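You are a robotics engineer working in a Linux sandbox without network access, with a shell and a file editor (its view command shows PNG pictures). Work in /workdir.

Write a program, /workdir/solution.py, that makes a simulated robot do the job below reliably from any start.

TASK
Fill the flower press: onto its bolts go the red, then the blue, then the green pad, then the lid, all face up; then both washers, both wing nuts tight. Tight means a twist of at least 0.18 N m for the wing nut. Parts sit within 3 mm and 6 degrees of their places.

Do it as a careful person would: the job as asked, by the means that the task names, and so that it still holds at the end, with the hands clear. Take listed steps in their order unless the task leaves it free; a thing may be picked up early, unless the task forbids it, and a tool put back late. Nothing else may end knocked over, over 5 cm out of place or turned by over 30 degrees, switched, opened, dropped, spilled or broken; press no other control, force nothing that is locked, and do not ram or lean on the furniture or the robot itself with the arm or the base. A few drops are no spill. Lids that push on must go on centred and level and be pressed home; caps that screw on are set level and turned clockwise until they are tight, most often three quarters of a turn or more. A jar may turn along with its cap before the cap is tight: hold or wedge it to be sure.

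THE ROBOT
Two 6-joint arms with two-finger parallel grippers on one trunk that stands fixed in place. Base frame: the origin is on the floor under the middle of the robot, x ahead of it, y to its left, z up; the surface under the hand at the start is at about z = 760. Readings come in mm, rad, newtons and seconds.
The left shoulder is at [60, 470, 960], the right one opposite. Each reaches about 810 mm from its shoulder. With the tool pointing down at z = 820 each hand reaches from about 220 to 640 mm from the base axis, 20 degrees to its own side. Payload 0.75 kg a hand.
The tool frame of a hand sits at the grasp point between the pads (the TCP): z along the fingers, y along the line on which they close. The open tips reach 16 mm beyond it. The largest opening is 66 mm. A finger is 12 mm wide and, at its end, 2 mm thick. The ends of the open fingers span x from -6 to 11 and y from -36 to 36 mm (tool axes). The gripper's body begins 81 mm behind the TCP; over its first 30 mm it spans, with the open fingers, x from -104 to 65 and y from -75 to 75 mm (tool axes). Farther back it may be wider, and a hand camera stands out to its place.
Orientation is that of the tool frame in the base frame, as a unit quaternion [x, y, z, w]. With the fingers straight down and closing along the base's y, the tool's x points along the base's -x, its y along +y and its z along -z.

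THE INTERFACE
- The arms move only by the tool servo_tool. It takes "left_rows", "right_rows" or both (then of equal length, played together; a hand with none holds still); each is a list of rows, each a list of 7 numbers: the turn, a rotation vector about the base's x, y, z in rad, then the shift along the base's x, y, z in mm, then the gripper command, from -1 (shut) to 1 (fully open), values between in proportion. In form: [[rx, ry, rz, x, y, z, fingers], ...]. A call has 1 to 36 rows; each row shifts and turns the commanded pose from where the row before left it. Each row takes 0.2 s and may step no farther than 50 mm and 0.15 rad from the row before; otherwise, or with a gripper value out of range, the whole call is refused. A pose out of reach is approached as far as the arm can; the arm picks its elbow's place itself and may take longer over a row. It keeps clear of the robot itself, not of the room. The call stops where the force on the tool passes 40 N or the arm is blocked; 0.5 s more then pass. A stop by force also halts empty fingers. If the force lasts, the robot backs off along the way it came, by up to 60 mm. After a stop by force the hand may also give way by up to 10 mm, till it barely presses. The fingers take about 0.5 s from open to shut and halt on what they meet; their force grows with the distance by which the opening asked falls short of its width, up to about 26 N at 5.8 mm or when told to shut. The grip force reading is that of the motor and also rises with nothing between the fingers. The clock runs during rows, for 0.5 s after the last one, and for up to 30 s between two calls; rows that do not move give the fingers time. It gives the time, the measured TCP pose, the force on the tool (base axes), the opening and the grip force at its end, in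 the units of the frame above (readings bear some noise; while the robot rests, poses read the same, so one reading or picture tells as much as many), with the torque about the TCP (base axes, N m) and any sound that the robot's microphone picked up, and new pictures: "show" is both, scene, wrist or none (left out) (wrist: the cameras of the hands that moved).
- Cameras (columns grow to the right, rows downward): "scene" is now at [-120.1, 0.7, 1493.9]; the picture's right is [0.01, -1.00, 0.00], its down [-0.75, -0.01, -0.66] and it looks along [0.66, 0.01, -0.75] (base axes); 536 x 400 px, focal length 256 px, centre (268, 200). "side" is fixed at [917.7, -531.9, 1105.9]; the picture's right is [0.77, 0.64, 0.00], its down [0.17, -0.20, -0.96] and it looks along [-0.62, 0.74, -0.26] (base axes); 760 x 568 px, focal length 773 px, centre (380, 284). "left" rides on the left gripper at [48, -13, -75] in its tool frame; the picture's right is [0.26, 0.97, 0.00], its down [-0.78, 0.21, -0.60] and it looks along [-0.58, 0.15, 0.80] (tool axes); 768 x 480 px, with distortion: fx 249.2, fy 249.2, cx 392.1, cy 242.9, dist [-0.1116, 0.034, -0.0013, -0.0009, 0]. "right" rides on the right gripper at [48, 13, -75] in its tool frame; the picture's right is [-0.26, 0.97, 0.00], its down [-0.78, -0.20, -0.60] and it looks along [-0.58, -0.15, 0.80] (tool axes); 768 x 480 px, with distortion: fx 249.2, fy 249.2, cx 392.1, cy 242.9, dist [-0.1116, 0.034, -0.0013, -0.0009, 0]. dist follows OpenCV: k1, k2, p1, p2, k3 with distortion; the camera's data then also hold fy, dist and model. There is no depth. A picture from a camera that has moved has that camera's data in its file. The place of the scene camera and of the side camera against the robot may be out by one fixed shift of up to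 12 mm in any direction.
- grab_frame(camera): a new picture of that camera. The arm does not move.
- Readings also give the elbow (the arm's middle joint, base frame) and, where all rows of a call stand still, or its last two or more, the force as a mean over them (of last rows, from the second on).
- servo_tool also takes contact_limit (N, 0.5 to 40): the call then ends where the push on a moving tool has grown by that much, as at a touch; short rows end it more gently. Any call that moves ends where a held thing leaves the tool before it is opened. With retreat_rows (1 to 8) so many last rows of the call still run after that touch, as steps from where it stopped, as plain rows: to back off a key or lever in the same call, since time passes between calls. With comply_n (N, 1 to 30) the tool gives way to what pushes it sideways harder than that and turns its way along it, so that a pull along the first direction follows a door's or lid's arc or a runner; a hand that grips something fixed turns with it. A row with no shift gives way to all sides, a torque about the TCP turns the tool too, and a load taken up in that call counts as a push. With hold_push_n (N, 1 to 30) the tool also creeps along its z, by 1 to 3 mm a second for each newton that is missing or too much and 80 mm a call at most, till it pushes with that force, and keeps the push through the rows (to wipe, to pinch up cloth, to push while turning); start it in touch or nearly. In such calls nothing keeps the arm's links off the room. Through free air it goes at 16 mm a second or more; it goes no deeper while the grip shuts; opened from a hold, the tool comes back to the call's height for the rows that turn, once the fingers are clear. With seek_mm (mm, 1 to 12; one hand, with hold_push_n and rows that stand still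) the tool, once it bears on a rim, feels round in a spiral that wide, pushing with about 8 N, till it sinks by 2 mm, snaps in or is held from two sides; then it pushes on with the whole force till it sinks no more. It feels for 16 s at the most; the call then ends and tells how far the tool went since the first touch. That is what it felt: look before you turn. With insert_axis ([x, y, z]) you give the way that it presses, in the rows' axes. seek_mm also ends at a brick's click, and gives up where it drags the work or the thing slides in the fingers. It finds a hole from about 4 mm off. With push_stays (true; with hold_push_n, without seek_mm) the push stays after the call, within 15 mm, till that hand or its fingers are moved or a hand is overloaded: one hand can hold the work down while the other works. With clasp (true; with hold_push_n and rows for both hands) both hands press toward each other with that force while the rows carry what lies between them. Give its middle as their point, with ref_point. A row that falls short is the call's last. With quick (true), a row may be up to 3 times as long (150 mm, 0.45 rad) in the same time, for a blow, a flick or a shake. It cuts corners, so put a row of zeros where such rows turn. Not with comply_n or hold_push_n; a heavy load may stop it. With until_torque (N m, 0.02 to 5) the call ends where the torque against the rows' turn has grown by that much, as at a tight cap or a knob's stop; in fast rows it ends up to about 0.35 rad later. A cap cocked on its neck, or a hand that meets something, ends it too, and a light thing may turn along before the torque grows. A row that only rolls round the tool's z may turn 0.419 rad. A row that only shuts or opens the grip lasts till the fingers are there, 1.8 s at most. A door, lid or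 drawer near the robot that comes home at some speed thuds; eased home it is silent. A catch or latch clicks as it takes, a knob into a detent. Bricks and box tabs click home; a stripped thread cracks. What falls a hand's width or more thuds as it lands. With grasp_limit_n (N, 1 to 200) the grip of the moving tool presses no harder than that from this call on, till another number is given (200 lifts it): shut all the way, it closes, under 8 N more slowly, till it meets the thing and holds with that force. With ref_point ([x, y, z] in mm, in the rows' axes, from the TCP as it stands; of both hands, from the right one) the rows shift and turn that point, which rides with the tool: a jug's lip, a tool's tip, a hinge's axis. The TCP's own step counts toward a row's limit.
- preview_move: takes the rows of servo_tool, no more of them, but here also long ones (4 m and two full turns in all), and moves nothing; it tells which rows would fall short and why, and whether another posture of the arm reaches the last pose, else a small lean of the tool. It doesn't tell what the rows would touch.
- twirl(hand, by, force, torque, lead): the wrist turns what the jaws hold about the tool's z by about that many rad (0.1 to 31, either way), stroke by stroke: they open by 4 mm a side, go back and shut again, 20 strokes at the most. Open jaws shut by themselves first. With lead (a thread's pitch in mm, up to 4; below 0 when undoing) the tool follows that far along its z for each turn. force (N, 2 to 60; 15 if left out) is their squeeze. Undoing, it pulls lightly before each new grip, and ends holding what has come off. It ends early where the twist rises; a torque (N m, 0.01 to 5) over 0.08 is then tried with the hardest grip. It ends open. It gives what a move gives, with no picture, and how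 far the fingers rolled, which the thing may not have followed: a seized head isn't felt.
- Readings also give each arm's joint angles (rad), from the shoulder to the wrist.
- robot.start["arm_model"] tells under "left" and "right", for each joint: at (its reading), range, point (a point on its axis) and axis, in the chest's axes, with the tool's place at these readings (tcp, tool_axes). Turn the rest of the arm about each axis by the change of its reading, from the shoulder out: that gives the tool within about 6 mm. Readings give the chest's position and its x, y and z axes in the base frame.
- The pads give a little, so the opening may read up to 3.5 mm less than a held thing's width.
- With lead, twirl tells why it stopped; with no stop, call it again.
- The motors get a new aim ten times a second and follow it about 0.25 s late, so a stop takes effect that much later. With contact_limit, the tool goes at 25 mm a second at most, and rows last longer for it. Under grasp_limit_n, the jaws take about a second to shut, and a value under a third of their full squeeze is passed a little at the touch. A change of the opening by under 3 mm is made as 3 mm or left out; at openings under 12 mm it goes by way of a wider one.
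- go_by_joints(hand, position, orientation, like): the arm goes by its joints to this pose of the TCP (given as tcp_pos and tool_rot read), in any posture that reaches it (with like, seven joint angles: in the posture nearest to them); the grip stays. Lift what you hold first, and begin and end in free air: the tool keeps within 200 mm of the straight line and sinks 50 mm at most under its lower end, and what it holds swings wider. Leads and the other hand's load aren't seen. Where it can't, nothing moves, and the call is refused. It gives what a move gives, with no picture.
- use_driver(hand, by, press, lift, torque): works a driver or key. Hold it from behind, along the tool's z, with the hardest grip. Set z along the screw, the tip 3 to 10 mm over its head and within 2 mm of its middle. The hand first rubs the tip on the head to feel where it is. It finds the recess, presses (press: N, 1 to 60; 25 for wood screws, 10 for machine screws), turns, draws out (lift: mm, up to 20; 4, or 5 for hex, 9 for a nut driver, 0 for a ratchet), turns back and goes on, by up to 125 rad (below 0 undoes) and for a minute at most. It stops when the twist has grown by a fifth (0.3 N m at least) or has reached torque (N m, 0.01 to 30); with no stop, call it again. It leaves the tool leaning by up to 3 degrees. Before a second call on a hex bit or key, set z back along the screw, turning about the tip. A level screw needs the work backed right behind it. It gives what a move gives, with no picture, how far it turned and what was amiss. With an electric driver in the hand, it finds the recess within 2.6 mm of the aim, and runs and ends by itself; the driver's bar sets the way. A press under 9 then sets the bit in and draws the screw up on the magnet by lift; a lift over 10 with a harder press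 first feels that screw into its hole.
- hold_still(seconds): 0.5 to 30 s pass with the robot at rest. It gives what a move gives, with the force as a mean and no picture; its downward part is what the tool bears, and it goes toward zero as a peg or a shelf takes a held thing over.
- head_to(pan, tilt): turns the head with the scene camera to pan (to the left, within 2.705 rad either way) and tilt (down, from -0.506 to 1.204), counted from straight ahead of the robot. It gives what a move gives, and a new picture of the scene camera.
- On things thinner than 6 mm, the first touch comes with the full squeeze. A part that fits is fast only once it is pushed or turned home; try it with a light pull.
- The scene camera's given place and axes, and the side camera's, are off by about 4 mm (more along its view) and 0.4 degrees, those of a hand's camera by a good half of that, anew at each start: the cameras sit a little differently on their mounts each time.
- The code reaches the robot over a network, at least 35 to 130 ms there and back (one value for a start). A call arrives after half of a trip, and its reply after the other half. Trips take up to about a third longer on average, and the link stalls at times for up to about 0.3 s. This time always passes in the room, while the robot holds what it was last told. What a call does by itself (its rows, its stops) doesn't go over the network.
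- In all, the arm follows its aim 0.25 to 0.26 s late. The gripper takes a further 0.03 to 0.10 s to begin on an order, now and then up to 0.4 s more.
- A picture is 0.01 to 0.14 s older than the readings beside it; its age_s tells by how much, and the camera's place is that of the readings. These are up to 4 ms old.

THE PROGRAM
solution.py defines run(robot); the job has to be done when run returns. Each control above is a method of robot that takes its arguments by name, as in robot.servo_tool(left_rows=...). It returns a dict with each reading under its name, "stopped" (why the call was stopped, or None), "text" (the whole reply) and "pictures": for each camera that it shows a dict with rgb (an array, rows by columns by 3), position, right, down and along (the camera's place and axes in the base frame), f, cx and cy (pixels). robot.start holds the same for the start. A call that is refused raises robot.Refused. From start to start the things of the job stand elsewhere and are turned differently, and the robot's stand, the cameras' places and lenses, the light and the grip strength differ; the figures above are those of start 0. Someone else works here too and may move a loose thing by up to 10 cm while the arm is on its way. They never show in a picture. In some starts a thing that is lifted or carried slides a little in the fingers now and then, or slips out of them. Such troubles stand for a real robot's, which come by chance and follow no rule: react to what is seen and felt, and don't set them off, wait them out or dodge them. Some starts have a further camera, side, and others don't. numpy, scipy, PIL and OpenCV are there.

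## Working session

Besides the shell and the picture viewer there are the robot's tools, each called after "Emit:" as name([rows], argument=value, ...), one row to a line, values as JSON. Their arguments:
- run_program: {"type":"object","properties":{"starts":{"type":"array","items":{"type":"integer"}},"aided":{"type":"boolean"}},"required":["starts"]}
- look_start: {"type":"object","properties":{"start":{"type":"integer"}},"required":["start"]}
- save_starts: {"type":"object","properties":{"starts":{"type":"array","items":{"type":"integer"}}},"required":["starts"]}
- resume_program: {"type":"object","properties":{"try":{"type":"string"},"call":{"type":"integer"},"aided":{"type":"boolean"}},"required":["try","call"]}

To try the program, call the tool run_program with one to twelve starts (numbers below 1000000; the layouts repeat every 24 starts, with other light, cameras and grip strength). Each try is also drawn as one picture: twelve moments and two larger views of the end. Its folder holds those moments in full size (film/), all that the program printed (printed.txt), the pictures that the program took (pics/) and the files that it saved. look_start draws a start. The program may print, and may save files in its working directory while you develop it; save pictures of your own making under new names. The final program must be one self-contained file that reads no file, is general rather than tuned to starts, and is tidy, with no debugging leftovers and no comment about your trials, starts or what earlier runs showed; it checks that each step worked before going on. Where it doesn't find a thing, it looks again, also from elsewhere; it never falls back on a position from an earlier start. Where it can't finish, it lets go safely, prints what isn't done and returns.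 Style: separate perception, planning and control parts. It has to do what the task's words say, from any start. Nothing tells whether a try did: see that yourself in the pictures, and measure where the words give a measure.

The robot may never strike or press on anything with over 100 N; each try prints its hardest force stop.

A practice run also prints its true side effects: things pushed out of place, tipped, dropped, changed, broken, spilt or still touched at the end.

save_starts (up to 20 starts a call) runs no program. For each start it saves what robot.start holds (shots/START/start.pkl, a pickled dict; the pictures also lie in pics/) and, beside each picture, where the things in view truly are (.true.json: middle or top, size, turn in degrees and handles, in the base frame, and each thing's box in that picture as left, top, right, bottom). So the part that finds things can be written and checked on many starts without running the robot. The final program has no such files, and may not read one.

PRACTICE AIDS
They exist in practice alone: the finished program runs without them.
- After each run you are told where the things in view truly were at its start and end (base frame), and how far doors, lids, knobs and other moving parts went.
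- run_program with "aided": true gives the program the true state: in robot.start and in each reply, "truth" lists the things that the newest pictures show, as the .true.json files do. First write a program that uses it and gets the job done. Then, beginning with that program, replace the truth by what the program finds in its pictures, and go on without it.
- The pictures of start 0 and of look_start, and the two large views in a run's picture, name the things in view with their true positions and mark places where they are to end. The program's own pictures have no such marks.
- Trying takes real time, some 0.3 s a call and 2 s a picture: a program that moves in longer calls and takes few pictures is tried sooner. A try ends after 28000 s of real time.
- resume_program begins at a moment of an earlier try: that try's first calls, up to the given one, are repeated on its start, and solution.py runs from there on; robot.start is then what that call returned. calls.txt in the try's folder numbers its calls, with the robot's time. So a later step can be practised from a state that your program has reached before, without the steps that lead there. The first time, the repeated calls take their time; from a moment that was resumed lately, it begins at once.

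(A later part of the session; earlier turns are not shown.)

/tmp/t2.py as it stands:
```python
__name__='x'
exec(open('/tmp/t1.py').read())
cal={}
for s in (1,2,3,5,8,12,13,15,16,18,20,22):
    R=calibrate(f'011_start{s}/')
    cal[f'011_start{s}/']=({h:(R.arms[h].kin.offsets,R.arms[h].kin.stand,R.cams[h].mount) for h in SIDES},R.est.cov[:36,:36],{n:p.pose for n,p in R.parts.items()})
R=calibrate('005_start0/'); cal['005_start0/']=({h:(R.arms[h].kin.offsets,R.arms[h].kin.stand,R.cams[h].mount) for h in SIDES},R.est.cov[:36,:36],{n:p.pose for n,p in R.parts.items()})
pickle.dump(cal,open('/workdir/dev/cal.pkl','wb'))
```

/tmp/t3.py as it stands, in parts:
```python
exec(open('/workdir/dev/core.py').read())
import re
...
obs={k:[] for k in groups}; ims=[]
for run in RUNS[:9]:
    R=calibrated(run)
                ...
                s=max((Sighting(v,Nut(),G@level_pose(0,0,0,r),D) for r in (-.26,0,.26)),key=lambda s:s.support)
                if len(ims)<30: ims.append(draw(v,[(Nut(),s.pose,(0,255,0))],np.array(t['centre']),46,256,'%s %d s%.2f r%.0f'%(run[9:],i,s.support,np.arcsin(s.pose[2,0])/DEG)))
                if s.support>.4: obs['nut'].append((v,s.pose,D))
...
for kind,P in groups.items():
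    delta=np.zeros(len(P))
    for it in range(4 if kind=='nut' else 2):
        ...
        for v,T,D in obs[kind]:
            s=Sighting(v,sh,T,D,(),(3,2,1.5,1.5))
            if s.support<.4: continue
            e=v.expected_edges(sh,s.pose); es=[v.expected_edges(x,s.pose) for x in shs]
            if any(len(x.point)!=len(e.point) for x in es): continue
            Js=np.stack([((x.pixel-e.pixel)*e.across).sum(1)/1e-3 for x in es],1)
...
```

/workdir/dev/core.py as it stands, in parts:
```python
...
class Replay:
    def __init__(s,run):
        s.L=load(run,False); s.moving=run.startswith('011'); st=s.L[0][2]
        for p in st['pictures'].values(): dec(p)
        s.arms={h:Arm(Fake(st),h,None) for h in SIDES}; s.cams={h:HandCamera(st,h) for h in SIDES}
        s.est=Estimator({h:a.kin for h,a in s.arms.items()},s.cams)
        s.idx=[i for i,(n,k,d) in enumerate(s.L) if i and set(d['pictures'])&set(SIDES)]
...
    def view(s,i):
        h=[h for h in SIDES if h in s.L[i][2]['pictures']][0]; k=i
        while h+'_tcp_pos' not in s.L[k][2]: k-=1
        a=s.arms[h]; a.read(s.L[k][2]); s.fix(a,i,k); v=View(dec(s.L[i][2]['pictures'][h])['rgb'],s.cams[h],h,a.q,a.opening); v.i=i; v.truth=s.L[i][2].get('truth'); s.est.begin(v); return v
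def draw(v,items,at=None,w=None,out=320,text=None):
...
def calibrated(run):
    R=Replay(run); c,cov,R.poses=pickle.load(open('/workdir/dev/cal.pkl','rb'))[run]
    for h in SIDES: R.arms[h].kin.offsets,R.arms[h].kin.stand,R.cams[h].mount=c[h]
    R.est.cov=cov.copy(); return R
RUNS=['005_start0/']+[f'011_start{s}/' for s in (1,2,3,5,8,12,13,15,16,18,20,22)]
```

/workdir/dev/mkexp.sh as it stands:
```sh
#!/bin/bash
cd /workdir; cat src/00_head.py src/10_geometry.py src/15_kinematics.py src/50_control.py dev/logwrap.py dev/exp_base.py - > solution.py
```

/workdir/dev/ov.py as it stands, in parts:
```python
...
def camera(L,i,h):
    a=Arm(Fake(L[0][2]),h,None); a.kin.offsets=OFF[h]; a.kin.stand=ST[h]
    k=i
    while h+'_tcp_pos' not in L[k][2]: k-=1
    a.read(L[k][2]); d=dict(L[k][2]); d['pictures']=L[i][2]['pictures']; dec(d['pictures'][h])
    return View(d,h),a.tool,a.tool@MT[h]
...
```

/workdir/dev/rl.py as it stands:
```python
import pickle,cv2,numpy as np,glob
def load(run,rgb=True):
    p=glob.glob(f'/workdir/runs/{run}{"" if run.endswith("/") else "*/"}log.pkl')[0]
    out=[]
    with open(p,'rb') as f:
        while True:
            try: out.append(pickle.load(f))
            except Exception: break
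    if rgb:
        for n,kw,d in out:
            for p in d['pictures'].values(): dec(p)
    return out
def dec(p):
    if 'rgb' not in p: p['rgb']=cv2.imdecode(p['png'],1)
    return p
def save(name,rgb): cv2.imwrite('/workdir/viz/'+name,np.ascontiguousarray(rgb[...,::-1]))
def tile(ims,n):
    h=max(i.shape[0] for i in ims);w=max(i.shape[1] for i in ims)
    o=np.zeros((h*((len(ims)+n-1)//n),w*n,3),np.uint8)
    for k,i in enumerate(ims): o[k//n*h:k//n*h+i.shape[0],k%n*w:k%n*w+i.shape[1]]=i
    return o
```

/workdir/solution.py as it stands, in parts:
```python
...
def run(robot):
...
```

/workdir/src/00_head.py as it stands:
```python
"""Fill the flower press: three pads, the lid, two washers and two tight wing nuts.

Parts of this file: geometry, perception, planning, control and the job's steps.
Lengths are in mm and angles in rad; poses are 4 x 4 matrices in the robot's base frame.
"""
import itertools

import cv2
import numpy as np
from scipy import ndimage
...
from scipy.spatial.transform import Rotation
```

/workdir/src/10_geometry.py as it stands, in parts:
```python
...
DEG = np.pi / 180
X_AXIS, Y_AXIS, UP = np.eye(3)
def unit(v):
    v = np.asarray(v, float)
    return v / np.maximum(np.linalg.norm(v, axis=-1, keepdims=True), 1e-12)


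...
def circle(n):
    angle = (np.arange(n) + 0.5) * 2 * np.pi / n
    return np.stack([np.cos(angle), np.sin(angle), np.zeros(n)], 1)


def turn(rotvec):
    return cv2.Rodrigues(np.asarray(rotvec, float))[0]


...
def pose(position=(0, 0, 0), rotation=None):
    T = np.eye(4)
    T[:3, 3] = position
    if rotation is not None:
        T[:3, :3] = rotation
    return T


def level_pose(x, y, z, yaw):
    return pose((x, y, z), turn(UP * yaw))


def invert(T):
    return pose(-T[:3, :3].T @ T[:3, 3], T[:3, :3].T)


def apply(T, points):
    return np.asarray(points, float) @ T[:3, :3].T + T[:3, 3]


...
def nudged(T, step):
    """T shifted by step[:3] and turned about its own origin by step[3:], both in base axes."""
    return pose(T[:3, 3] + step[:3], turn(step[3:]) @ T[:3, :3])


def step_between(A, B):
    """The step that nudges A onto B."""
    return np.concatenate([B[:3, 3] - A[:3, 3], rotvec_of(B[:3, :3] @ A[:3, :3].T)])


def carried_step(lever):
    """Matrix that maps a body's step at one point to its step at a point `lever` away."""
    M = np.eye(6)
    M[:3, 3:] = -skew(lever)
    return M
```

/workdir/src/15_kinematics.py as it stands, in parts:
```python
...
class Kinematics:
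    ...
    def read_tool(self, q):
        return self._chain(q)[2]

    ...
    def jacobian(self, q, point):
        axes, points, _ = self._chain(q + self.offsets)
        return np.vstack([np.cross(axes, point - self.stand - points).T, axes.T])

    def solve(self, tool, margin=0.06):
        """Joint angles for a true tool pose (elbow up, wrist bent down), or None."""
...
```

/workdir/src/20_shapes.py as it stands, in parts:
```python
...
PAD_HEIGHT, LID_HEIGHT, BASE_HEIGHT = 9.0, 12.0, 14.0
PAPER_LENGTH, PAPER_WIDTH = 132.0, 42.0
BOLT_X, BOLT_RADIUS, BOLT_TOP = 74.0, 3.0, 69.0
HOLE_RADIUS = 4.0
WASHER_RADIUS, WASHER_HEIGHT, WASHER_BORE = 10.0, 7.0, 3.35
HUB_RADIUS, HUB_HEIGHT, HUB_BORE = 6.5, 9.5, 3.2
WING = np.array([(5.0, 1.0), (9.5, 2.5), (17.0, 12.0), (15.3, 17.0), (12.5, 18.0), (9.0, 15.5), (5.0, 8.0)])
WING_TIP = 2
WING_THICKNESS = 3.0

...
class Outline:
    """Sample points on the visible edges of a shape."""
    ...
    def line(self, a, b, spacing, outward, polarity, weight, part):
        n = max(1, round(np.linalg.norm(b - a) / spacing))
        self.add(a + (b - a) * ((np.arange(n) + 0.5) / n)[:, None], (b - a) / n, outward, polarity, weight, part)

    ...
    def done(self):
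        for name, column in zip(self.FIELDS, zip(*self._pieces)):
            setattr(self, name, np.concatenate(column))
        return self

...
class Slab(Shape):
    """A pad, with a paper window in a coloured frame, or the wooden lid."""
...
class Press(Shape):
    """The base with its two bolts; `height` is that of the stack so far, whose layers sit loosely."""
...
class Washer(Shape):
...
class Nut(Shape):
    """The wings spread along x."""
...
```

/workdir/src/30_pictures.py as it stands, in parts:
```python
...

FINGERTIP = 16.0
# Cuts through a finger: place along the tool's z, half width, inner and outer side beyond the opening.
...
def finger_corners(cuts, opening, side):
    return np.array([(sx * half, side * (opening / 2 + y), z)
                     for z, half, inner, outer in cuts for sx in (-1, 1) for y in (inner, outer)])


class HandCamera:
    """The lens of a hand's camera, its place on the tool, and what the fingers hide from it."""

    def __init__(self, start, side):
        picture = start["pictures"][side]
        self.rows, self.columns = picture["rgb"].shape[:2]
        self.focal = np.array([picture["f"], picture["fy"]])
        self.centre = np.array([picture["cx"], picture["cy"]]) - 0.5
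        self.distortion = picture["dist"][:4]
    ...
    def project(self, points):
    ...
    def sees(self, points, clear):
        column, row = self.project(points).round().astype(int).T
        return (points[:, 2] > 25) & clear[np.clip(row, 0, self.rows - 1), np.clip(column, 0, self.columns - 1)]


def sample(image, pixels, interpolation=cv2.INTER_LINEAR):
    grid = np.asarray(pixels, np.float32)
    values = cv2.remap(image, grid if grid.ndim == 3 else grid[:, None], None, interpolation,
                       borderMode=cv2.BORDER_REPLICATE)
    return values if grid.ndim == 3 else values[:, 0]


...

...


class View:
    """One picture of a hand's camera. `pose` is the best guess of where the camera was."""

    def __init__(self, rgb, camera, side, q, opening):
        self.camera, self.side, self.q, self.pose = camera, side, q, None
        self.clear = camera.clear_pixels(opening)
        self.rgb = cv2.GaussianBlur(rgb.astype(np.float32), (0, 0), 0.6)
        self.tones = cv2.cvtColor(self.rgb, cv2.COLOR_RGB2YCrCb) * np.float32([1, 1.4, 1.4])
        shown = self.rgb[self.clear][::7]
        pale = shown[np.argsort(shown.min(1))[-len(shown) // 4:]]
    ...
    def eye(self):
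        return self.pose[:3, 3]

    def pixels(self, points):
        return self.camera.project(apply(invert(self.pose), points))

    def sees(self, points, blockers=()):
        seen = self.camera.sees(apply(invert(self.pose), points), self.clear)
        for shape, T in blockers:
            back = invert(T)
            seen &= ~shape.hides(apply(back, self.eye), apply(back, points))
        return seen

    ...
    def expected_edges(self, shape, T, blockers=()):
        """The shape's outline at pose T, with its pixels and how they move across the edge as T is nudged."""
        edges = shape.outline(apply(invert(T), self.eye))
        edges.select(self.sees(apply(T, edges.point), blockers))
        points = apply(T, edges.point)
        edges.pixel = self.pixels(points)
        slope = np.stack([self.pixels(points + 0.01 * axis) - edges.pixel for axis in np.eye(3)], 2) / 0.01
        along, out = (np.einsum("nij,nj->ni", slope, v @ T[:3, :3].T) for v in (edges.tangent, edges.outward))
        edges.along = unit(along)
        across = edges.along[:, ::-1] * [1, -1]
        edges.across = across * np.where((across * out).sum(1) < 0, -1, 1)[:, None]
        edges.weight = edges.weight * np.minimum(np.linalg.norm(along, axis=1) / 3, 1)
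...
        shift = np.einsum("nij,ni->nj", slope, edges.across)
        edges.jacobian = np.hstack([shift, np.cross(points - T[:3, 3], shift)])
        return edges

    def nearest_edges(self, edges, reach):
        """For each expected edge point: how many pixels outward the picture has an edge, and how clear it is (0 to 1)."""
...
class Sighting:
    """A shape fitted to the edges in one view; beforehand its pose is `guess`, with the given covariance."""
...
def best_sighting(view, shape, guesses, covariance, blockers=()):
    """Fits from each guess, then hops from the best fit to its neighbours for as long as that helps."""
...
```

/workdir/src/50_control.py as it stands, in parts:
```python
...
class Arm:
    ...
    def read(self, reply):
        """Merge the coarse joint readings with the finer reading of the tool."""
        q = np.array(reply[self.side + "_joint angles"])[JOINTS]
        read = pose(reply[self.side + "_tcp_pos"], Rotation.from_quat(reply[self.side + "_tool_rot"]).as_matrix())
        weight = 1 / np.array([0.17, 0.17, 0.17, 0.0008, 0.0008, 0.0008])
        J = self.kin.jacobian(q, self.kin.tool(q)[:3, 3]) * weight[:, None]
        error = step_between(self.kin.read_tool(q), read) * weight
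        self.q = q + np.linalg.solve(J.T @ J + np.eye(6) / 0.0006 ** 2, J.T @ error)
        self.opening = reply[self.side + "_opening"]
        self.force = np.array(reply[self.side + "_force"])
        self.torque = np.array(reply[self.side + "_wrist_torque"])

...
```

View /workdir/viz/a.png

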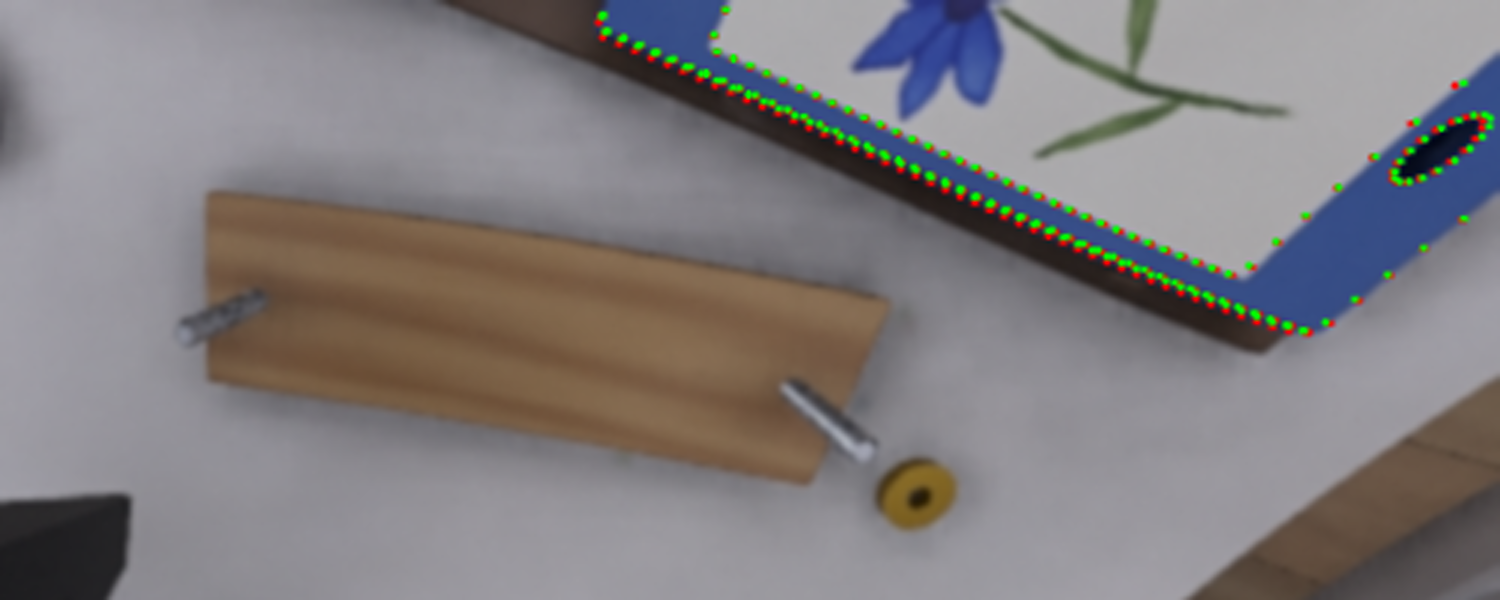

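```bash
cd /workdir; python3 - <<'E'
s=open('src/30_pictures.py').read()
s=s.replace('''        edges.weight = edges.weight * np.minimum(np.linalg.norm(along, axis=1) / 3, 1)
''','''        edges.weight = edges.weight * np.minimum(np.linalg.norm(along, axis=1) / 3, 1)
        edges.weight *= np.where(crowded(edges), np.where(np.isin(edges.part, ("crease", "hole")), 0.0, 0.5), 1.0)
''')
s=s.replace('''class View:
''','''def crowded(edges):
    """Which points have another edge so close beside them that the picture can't tell the two apart."""
    i, j = cKDTree(edges.pixel).query_pairs(6.0, output_type="ndarray").T
    beside = (np.abs(((edges.pixel[i] - edges.pixel[j]) * edges.across[i]).sum(1)) < 2.5) \\
        & (np.abs((edges.along[i] * edges.along[j]).sum(1)) > 0.93) \\
        & (np.linalg.norm(np.cross(edges.point[i] - edges.point[j], unit(edges.tangent[i])), axis=1) > 2)
    return np.isin(np.arange(len(edges.pixel)), [i[beside], j[beside]])


class View:
''')
open('src/30_pictures.py','w').write(s)
s=open('src/00_head.py').read()
s=s.replace("from scipy.spatial.transform","from scipy.spatial import cKDTree\nfrom scipy.spatial.transform")
open('src/00_head.py','w').write(s)
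s=open('dev/core.py').read()
s=s.replace("a.read(s.L[k][2]); v=","a.read(s.L[k][2]); s.fix(a,i,k); v=")
s=s.replace("    def view(s,i):","""    def fix(s,a,i,k):
        if i==k or not s.moving: return
        p=s.L[i][2]['pictures'][a.side]; C=pose(p['position'],Rotation.from_matrix(np.array([p['right'],p['down'],p['along']]).T).as_matrix())
        mv=step_between(a.kin.read_tool(a.q)@HandCamera(s.L[0][2],a.side).mount,C); w=1/np.array([.15]*3+[.001]*3)
        J=a.kin.jacobian(a.q,C[:3,3])*w[:,None]; a.q=a.q+.75*np.linalg.solve(J.T@J+np.eye(6)/.0015**2,J.T@(mv*w))
    def view(s,i):""").replace("s.L=load(run,False);","s.L=load(run,False); s.moving=run.startswith('011');")
open('dev/core.py','w').write(s)
E
python3 /tmp/t2.py | grep start | sed 's/  */ /g' | cut -d']' -f2; python3 /tmp/t3.py
```

```text
 011_start1/ 1 22 bad 0 [ 2.61 16.78 24.73
 011_start2/ 1 25 bad 0 [ 3.4 13.7 22. 
 011_start3/ 1 20 bad 0 [ 6.2 12.5 41. 
 011_start5/ 1 21 bad 0 [ 6.2 21.8 30.2
 011_start8/ 1 22 bad 0 [ 4.6 10.1 16.2
 011_start12/ 1 20 bad 0 [ 3.1 7.2 22.4
 011_start13/ 1 24 bad 0 [ 4.3 14.8 19.7
 011_start15/ 1 27 bad 0 [ 3.1 8.2 11.3
 011_start16/ 1 21 bad 0 [ 4.2 11.1 14.5
 011_start18/ 1 21 bad 0 [ 8.3 16.3 20. 
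 011_start20/ 1 20 bad 0 [ 3.2 12.6 29.9
 011_start22/ 1 20 bad 0 [ 3.8 11.1 18.4
 005_start0/ 1 36 bad 0 [ 4.5 11.1 15.9Traceback (most recent call last):
  File "/tmp/t3.py", line 28, in <module>
    s=max((Sighting(v,Nut(),G@level_pose(0,0,0,r),D) for r in (-.26,0,.26)),key=lambda s:s.support)
  File "/tmp/t3.py", line 28, in <genexpr>
    s=max((Sighting(v,Nut(),G@level_pose(0,0,0,r),D) for r in (-.26,0,.26)),key=lambda s:s.support)
           ~~~~~~~~^^^^^^^^^^^^^^^^^^^^^^^^^^^^^^^^^
TypeError: Sighting.__init__() missing 1 required positional argument: 'covariance'
```

View /workdir/viz/a.png

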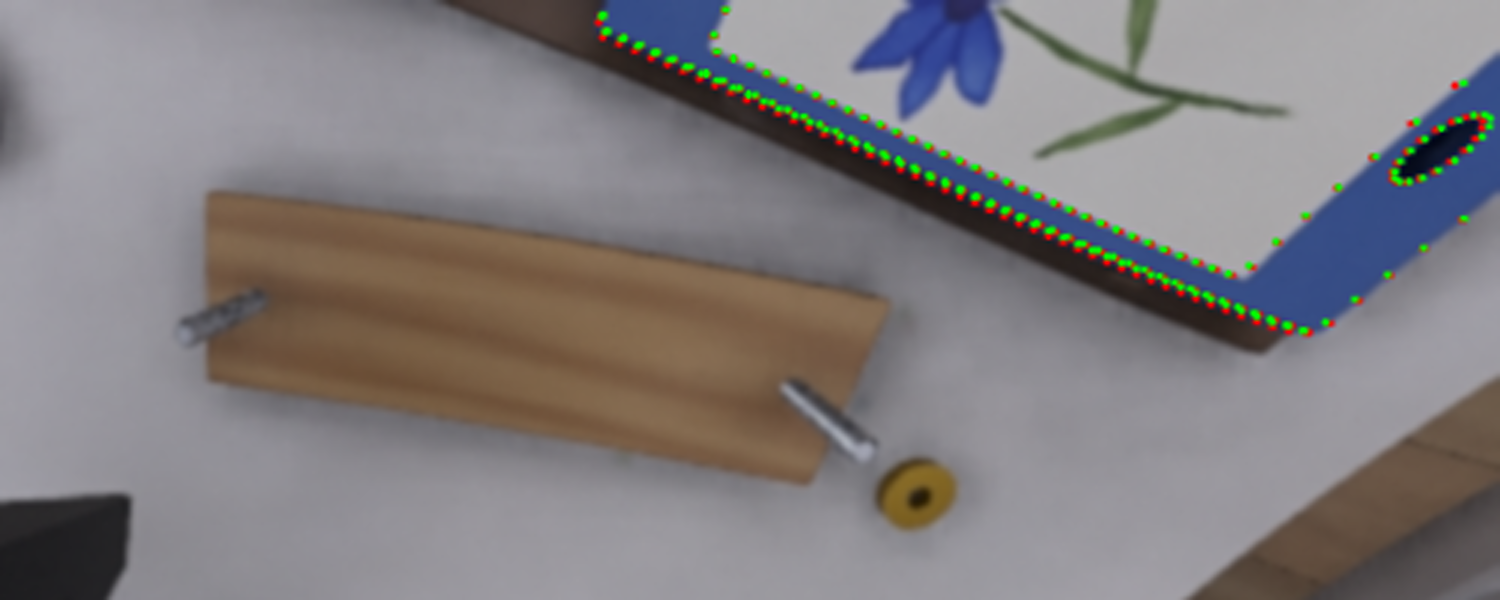

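```bash
cd /workdir; python3 - <<'E'
s=open('/tmp/t3.py').read()
s=s.replace("s=max((Sighting(v,Nut(),G@level_pose(0,0,0,r),D) for r in (-.26,0,.26)),key=lambda s:s.support)","s=best_sighting(v,Nut(),[G@level_pose(0,0,0,r) for r in (-.26,0,.26)],D)")
s=s.replace("s=Sighting(v,sh,T,D,(),(3,2,1.5,1.5))","s=Sighting(v,sh,T,T,D)").replace("if len(ims)<30:","if len(ims)<24:").replace("if any(len(x.point)!=len(e.point) for x in es): continue","if any(len(x.point)!=len(e.point) for x in es): es=[v.expected_edges(x,s.pose) for x in shs]\n            if any(len(x.point)!=len(e.point) for x in es): continue").replace("delta=np.zeros(len(P))","delta=np.zeros(len(P))+0.01").replace("for run in RUNS[:9]:","for run in RUNS[:9]:")
open('/tmp/t3.py','w').write(s)
E
python3 /tmp/t3.py
```

```text
Traceback (most recent call last):
  File "/tmp/t3.py", line 51, in <module>
    print(kind,len(sup),np.percentile(sup,[5,50]),np.mean(dz),{p:round(float(globals()[p]+d),2) for p,d in zip(P,delta) if isinstance(p,str)})
                        ~~~~~~~~~~~~~^^^^^^^^^^^^
IndexError: index -1 is out of bounds for axis 0 with size 0
```

View /workdir/viz/a.png

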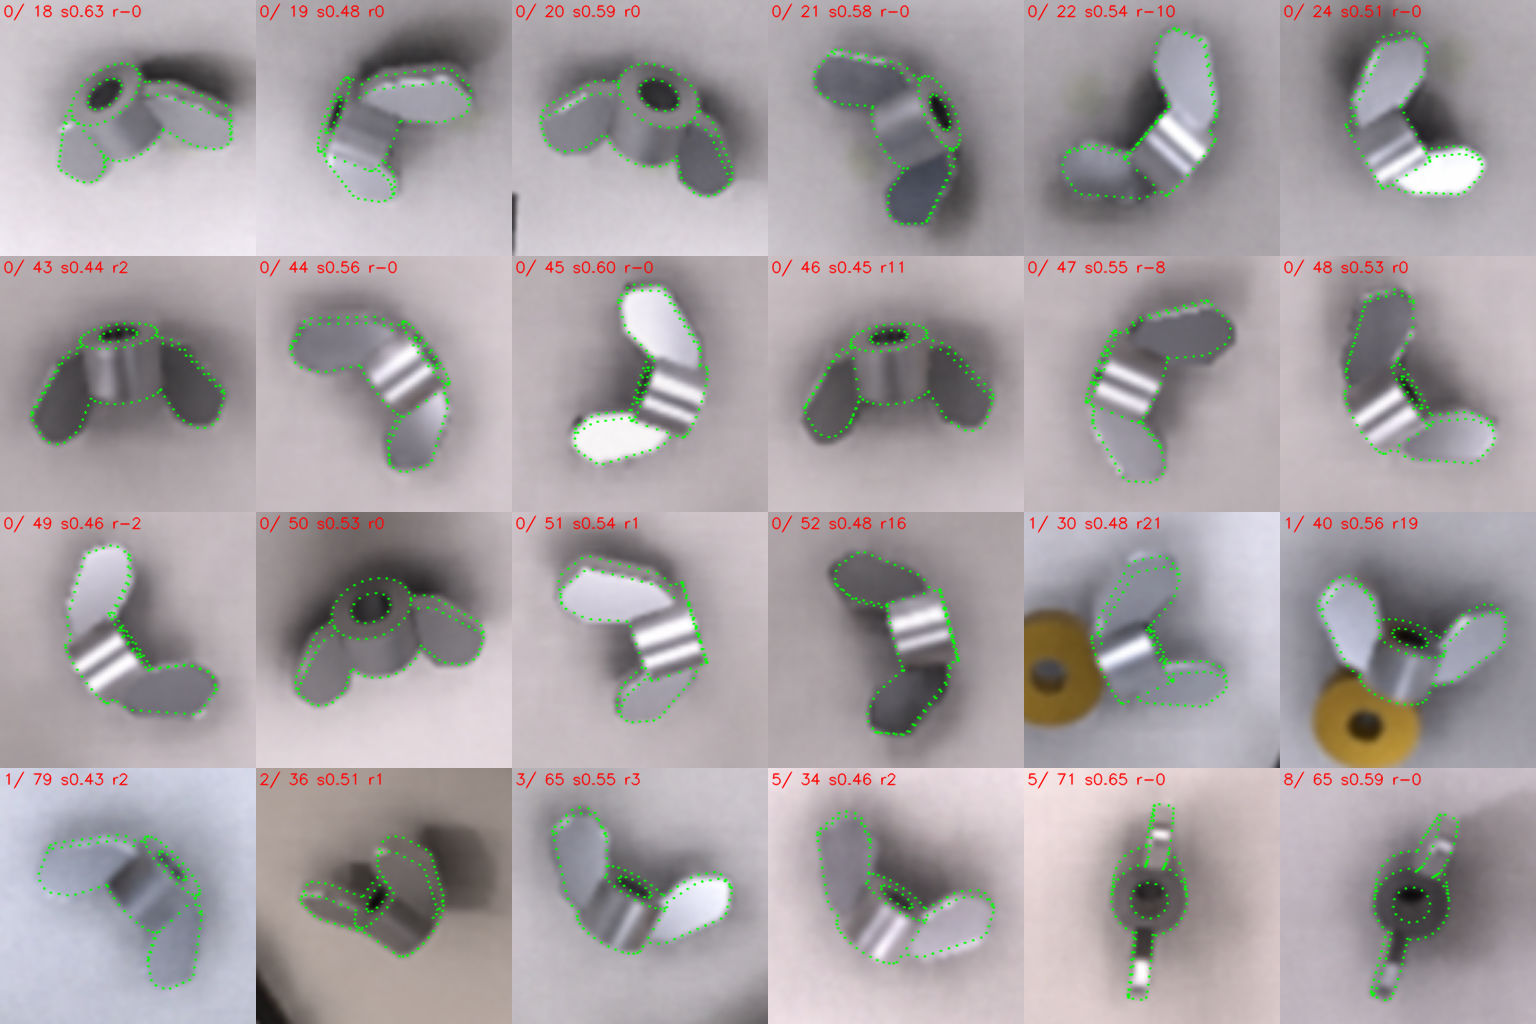

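```bash
cd /workdir; sed -i 's/delta=np.zeros(len(P))+0.01/delta=np.linspace(.01,.03,len(P))/' /tmp/t3.py; python3 /tmp/t3.py 2>&1 | tail -6
cat > /tmp/t6.py <<'E'
exec(open('/workdir/dev/core.py').read())
ims=[]
for run in ('011_start1/','011_start15/','011_start22/'):
    R=calibrated(run)
    for h in SIDES:
        vs=[R.view(i) for i in R.idx if h in R.L[i][2]['pictures']][:10]
        im=np.mean([v.rgb for v in vs],0).astype(np.uint8); c=R.cams[h]; k=2; o=np.array([200,140]); im=cv2.resize(im[140:340,200:584],None,fx=k,fy=k,interpolation=cv2.INTER_CUBIC)
        for s in (-1,1):
            for u in c.project(apply(invert(c.mount),finger_corners(np.linspace(FINGER_CUTS[0],FINGER_CUTS[1],14),66,s))): cv2.circle(im,tuple((((u-o+.5)*k-.5)*16).round().astype(int).tolist()),14,(255,0,0),-1,cv2.LINE_AA,4)
        ims.append(im)
save('a.png',tile(ims,2))
E
python3 /tmp/t6.py
```

```text
base 59 [0.66 0.73] 759.7506761660829 {'SLAB_LENGTH': 179.37, 'SLAB_WIDTH': 49.46, 'BASE_HEIGHT': 13.98, 'BOLT_X': 74.06, 'BOLT_RADIUS': 2.95, 'BOLT_TOP': 68.44}
pad 33 [0.82 0.92] 772.9479488469027 {'SLAB_LENGTH': 180.02, 'SLAB_WIDTH': 49.8, 'PAD_HEIGHT': 8.95, 'PAPER_LENGTH': 132.45, 'PAPER_WIDTH': 42.2, 'BOLT_X': 74.09, 'HOLE_RADIUS': 3.92}
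washer 47 [0.75 0.89] 760.0232920960177 {'WASHER_RADIUS': 9.96, 'WASHER_HEIGHT': 7.1, 'WASHER_BORE': 3.35}
nut 30 [0.48 0.56] 766.0433703995756 {'HUB_RADIUS': 6.46, 'HUB_HEIGHT': 9.16, 'HUB_BORE': 3.34, 'WING_THICKNESS': 3.18}
[[4.97, 1.09], [10.66, 3.15], [17.07, 12.38], [15.23, 17.04], [12.98, 18.08], [8.35, 15.9], [4.92, 8.04]]
```

View /workdir/viz/a.png

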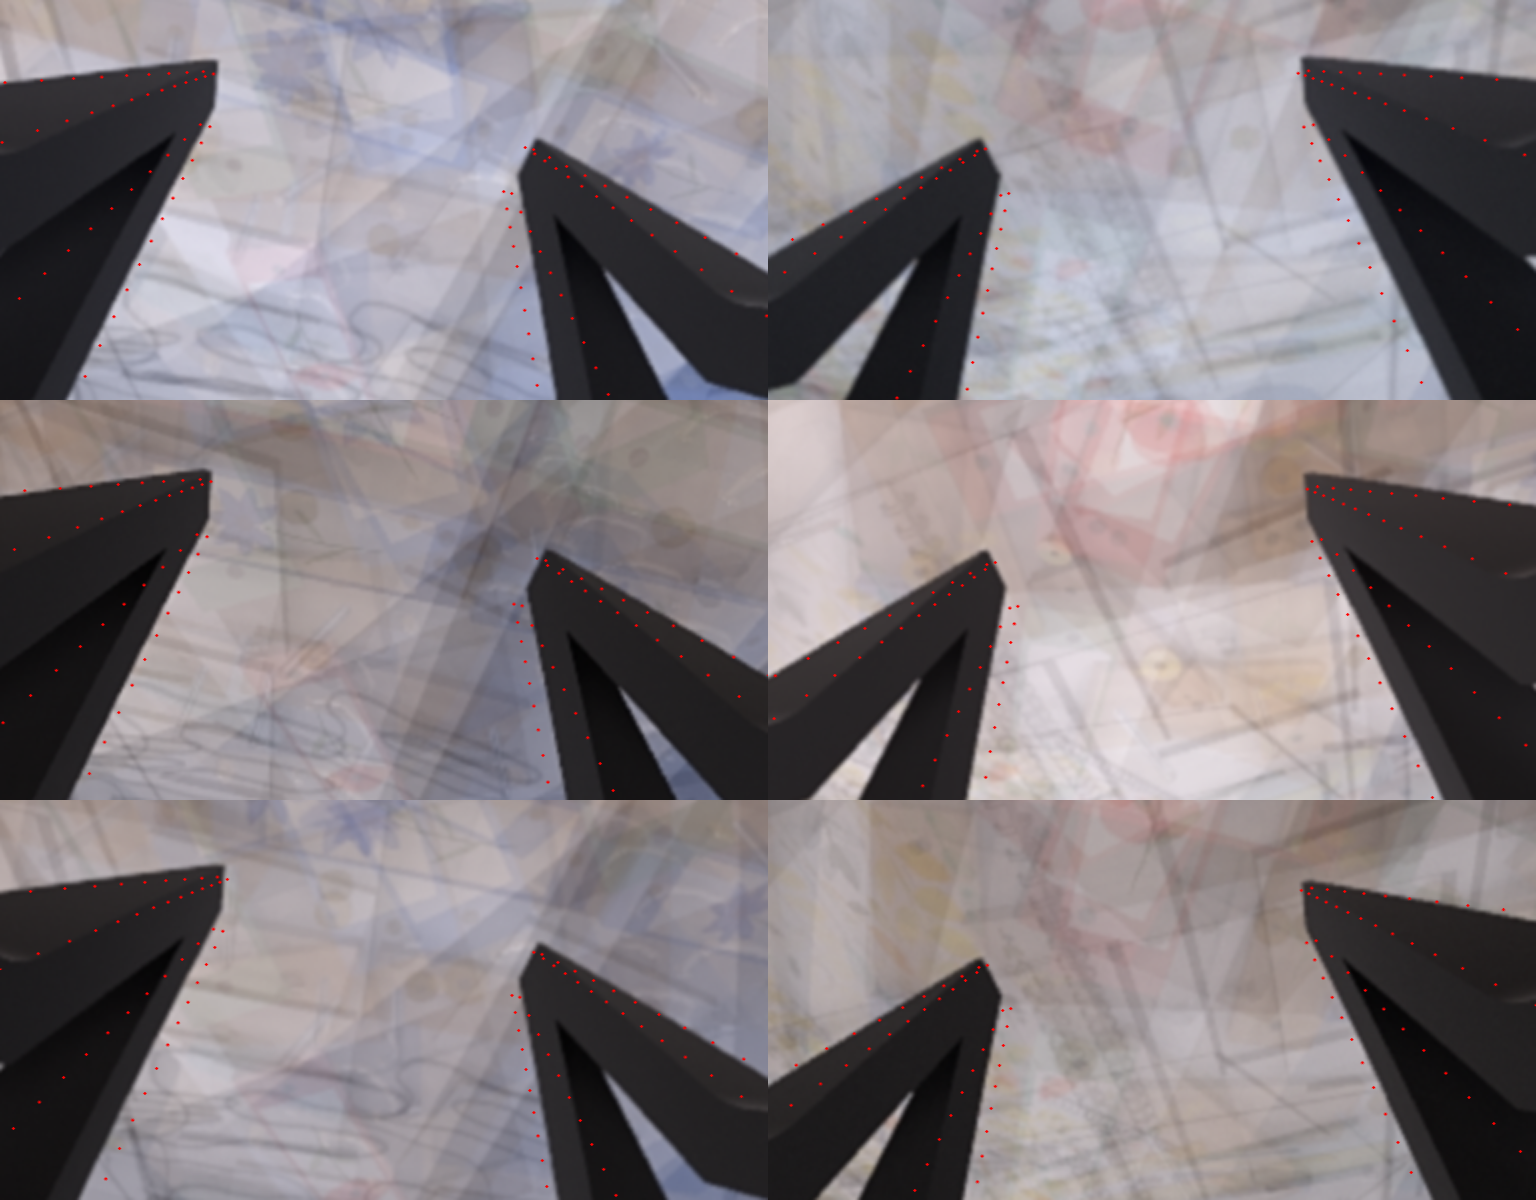

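```bash
cd /workdir; cat > /tmp/t7.py <<'E'
exec(open('/workdir/dev/core.py').read())
V=[]
for run in RUNS:
    R=calibrated(run)
    if run==RUNS[0]: print('wrist in tool',R.arms['left'].kin._wrist_in_tool,R.arms['right'].kin._wrist_in_tool, [apply(invert(a.kin._home),a.kin._points[5]) for a in R.arms.values()],[a.kin._home[:3,:3].T@a.kin._axes[5] for a in R.arms.values()])
    for h in SIDES:
        ids=[i for i in R.idx if h in R.L[i][2]['pictures']]; k=6+15*SIDES.index(h)+9
        vs=[R.view(i) for i in ids[:10]]; op=R.arms[h].opening
        items=[(np.mean([dec(R.L[v.i][2]['pictures'][h])['rgb'] for v in vs],0),66.0)]
        if run==RUNS[0]: items+=[(dec(R.L[i][2]['pictures'][h])['rgb'],R.L[i][2].get(h+'_opening') or R.L[i-1][2][h+'_opening']) for i in ((27,29,31) if h=='left' else (55,57,59))]
        g=[]
        for im,op in items:
            v=View(im,R.cams[h],h,None,op); v.clear[3:-3,3:-3]=True; v.pose=R.cams[h].mount; g.append((v,op))
        V.append((g,R.est.cov[k:k+6,k:k+6],run+h))
class Fingers:
    def __init__(s,p,op): s.p,s.op=p,op
    def outline(s,eye):
        x0,z,hw,ws,yi,si,th,so=s.p; o=Outline()
        for side in (-1,1):
            P=lambda sx,outer,d: np.array([x0+sx*(hw+ws*d),side*(s.op/2+yi+(th+so*d if outer else si*d)),z-d])
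            o.line(P(1,1,1.5),P(1,1,21.5),2.0,unit([1,side,.5]),DARK_INSIDE,1,'a')
            o.line(P(.8,0,0),P(-.8,0,0),1.0,UP,DARK_INSIDE,1,'b') if s.op>40 or side*eye[1]<0 else 0
            o.line(P(-1,0,1.5),P(-1,0,41.5),3.0,unit([-1,-side,0]),DARK_INSIDE,1,'c') if s.op>25 or side*eye[1]<0 else 0
        return o.done()
p=np.array([2.5,16,5,.29,0,.075,2,.38]); sg=np.array([2,2,1,.05,1,.05,1,.1]); p0=p.copy(); st=[np.zeros(6) for _ in V]
for it,reach in enumerate((8,8,6,4,3,2,2,2)):
    H=np.diag(1/sg**2); b=(p0-p)/sg**2; res=[]
    for n,(g,C,nm) in enumerate(V):
        A=np.zeros((14,14)); c=np.zeros(14); Ci=np.linalg.inv(C*2); A[:6,:6]=Ci; c[:6]=-Ci@st[n]
        for v,op in g:
            v.pose=nudged(v.camera.mount,st[n]); e=v.expected_edges(Fingers(p,op),np.eye(4)); es=[v.expected_edges(Fingers(p+1e-5*d,op),np.eye(4)) for d in np.eye(8)]
            Js=np.stack([((x.pixel-e.pixel)*e.across).sum(1)/1e-5 for x in es],1); off,cl=v.nearest_edges(e,reach); w=cl/(1+(off/(.4*reach))**2)/.35**2
            J=np.hstack([-e.jacobian@carried_step(-v.eye),Js]); A+=J.T@(w[:,None]*J); c+=J.T@(w*off); res+=list(off)
        st[n]=st[n]+np.linalg.solve(A[:6,:6],c[:6])*(it>1); K=np.linalg.solve(A[:6,:6],A[:6,6:]).T; H+=A[6:,6:]-K@A[:6,6:]; b+=c[6:]-K@c[:6]
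    p=p+np.linalg.solve(H,b)
np.set_printoptions(precision=3); print(p,np.sqrt(np.diag(np.linalg.inv(H))),1.48*np.median(np.abs(res)))
S=np.array(st)*[1,1,1,1e3,1e3,1e3]; print(S.mean(0),S.std(0),abs(S).max(0))
E
python3 /tmp/t7.py
```

```text
wrist in tool [  -0.05    0.   -199.71] [  -0.04    0.09 -199.71] [array([  0.  ,   0.03, -95.  ]), array([  0.05,   0.1 , -95.01])] [array([-0.,  0., -1.]), array([0., 0., 1.])]
[ 3.059 15.484  4.649  0.306  0.088  0.077  4.313  0.117] [0.069 0.203 0.025 0.002 0.03  0.001 0.119 0.006] 0.23250111296772957
[ 0.335 -0.112 -0.229 -0.85  -2.324 -0.025] [0.672 0.62  1.035 2.865 2.371 3.281] [1.836 1.304 2.581 8.161 8.269 5.812]
```

```bash
cd /workdir; python3 - <<'E'
s=open('src/20_shapes.py').read()
s=s.replace("PAPER_LENGTH, PAPER_WIDTH = 132.0, 42.0","PAPER_LENGTH, PAPER_WIDTH = 132.2, 42.1").replace("74.0, 3.0, 69.0","74.0, 3.0, 68.6").replace("6.5, 9.5, 3.2","6.5, 9.1, 3.35")
s=s.replace("[(5.0, 1.0), (9.5, 2.5), (17.0, 12.0), (15.3, 17.0), (12.5, 18.0), (9.0, 15.5), (5.0, 8.0)]","[(5.0, 1.0), (10.7, 3.1), (17.0, 12.4), (15.2, 17.0), (13.0, 18.0), (8.4, 15.9), (5.0, 8.0)]").replace("WING_THICKNESS = 3.0","WING_THICKNESS = 3.2")
open('src/20_shapes.py','w').write(s)
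s=open('src/30_pictures.py').read()
a=s.index("FINGERTIP = 16.0"); b=s.index("class HandCamera")
s=s[:a]+s[b:]
open('src/30_pictures.py','w').write(s)
open('src/20_shapes.py','a').write('''
FINGERTIP = np.array([2.8, 0.0, 15.8])      # between the tips, in the tool's frame
# Cuts through a finger: place along the tool's z, half width, inner and outer side beyond the opening.
FINGER_CUTS = np.array([(FINGERTIP[2], 4.7, 0.1, 3), (-45, 23.3, 4.8, 21), (-55, 30, 5.5, 29), (-81, 26, 7, 40)])


def finger_corners(cuts, opening, side):
    return np.array([(FINGERTIP[0] + sx * half, side * (opening / 2 + y), z)
                     for z, half, inner, outer in cuts for sx in (-1, 1) for y in (inner, outer)])

''')
E
python3 - <<'E'
s=open('/tmp/t7.py').read()
s=s.replace("x0,z,hw,ws,yi,si,th,so=s.p","x0,z,hw,ws,yi,si,th,so,wo=s.p").replace("(hw+ws*d)","(hw+(wo if outer else ws)*d)").replace("2,.38]); sg=np.array([2,2,1,.05,1,.05,1,.1])","2,.38,.29]); sg=np.array([2,2,1,.05,1,.05,1,.1,.1])").replace("14,14","15,15").replace("zeros(14)","zeros(15)").replace("eye(8)","eye(9)")
open('/tmp/t7.py','w').write(s)
E
python3 /tmp/t2.py >/dev/null; python3 /tmp/t7.py | tail -2
cat > /tmp/t8.py <<'E'
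exec(open('/workdir/dev/core.py').read())
SH={'poppy pad':Slab('red'),'cornflower pad':Slab('blue'),'blotter pad':Slab('green'),'flower press lid':Slab('wood'),'flower press base':Press(),'thick washer':Washer(),'wing nut':Nut(),'drying board':None}
S={}
for run in RUNS:
    R=calibrated(run)
    for i in R.idx:
        v=R.view(i)
        for t in v.truth:
            n=t['name']
            if n not in SH or np.linalg.norm(t['centre']-v.eye)>320: continue
            T=level_pose(*t['centre'],t['yaw']*DEG)
            if n=='wing nut': T=T@pose(rotation=turn(X_AXIS*t['tilt']*DEG))
            P=apply(T,SH[n].face-UP*(t['size'][2]/2-.3)) if SH[n] else apply(T,[(0,y,0) for y in range(-50,51,10)])
            P=P[v.sees(P)]
            if len(P)<5: continue
            h=cv2.cvtColor((sample(v.rgb,v.pixels(P))/v.white)[None].astype(np.float32),cv2.COLOR_RGB2HSV)[0]; h[:,0]=(h[:,0]+60)%360-60
            S.setdefault(n,[]).append(np.median(h,0))
for n,a in S.items(): a=np.percentile(a,[0,3,50,97,100],axis=0).T; print(n[-8:],len(S[n]),a[0].round(),a[1],a[2])
E
python3 /tmp/t8.py
```

```text
[ 3.698 14.983  4.878  0.355 -0.182  0.097  2.445  0.41   0.209] [0.072 0.201 0.033 0.003 0.03  0.001 0.188 0.012 0.004] 0.15640101343393326
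[ 0.032 -0.049  0.027 -0.309 -0.167  0.172] [0.647 0.607 0.953 1.497 1.692 2.814] [1.464 1.205 2.171 4.381 4.985 7.578]
ess base 265 [25. 27. 31. 32. 32.] [0.3  0.33 0.44 0.48 0.49] [0.64 0.67 0.78 0.92 0.98]
oppy pad 129 [1. 1. 2. 3. 3.] [0.48 0.54 0.56 0.58 0.6 ] [0.68 0.75 0.82 0.89 1.  ]
ower pad 135 [220. 221. 222. 224. 224.] [0.52 0.53 0.56 0.58 0.59] [0.65 0.7  0.81 0.92 0.98]
tter pad 103 [128. 135. 138. 144. 151.] [0.22 0.24 0.29 0.3  0.3 ] [0.61 0.64 0.7  0.77 0.82]
k washer 258 [32. 39. 42. 62. 84.] [0.06 0.36 0.71 0.76 0.79] [0.37 0.41 0.61 1.17 1.27]
ng board 124 [  3.  14.  22. 120. 221.] [0.11 0.19 0.29 0.44 0.58] [0.32 0.37 0.46 0.71 0.83]
ress lid 175 [26. 28. 31. 33. 33.] [0.27 0.33 0.43 0.47 0.5 ] [0.62 0.71 0.8  0.89 0.93]
wing nut 263 [-40.  63. 222. 268. 282.] [0.01 0.02 0.05 0.11 0.17] [0.4  0.44 0.62 1.11 1.26]
```

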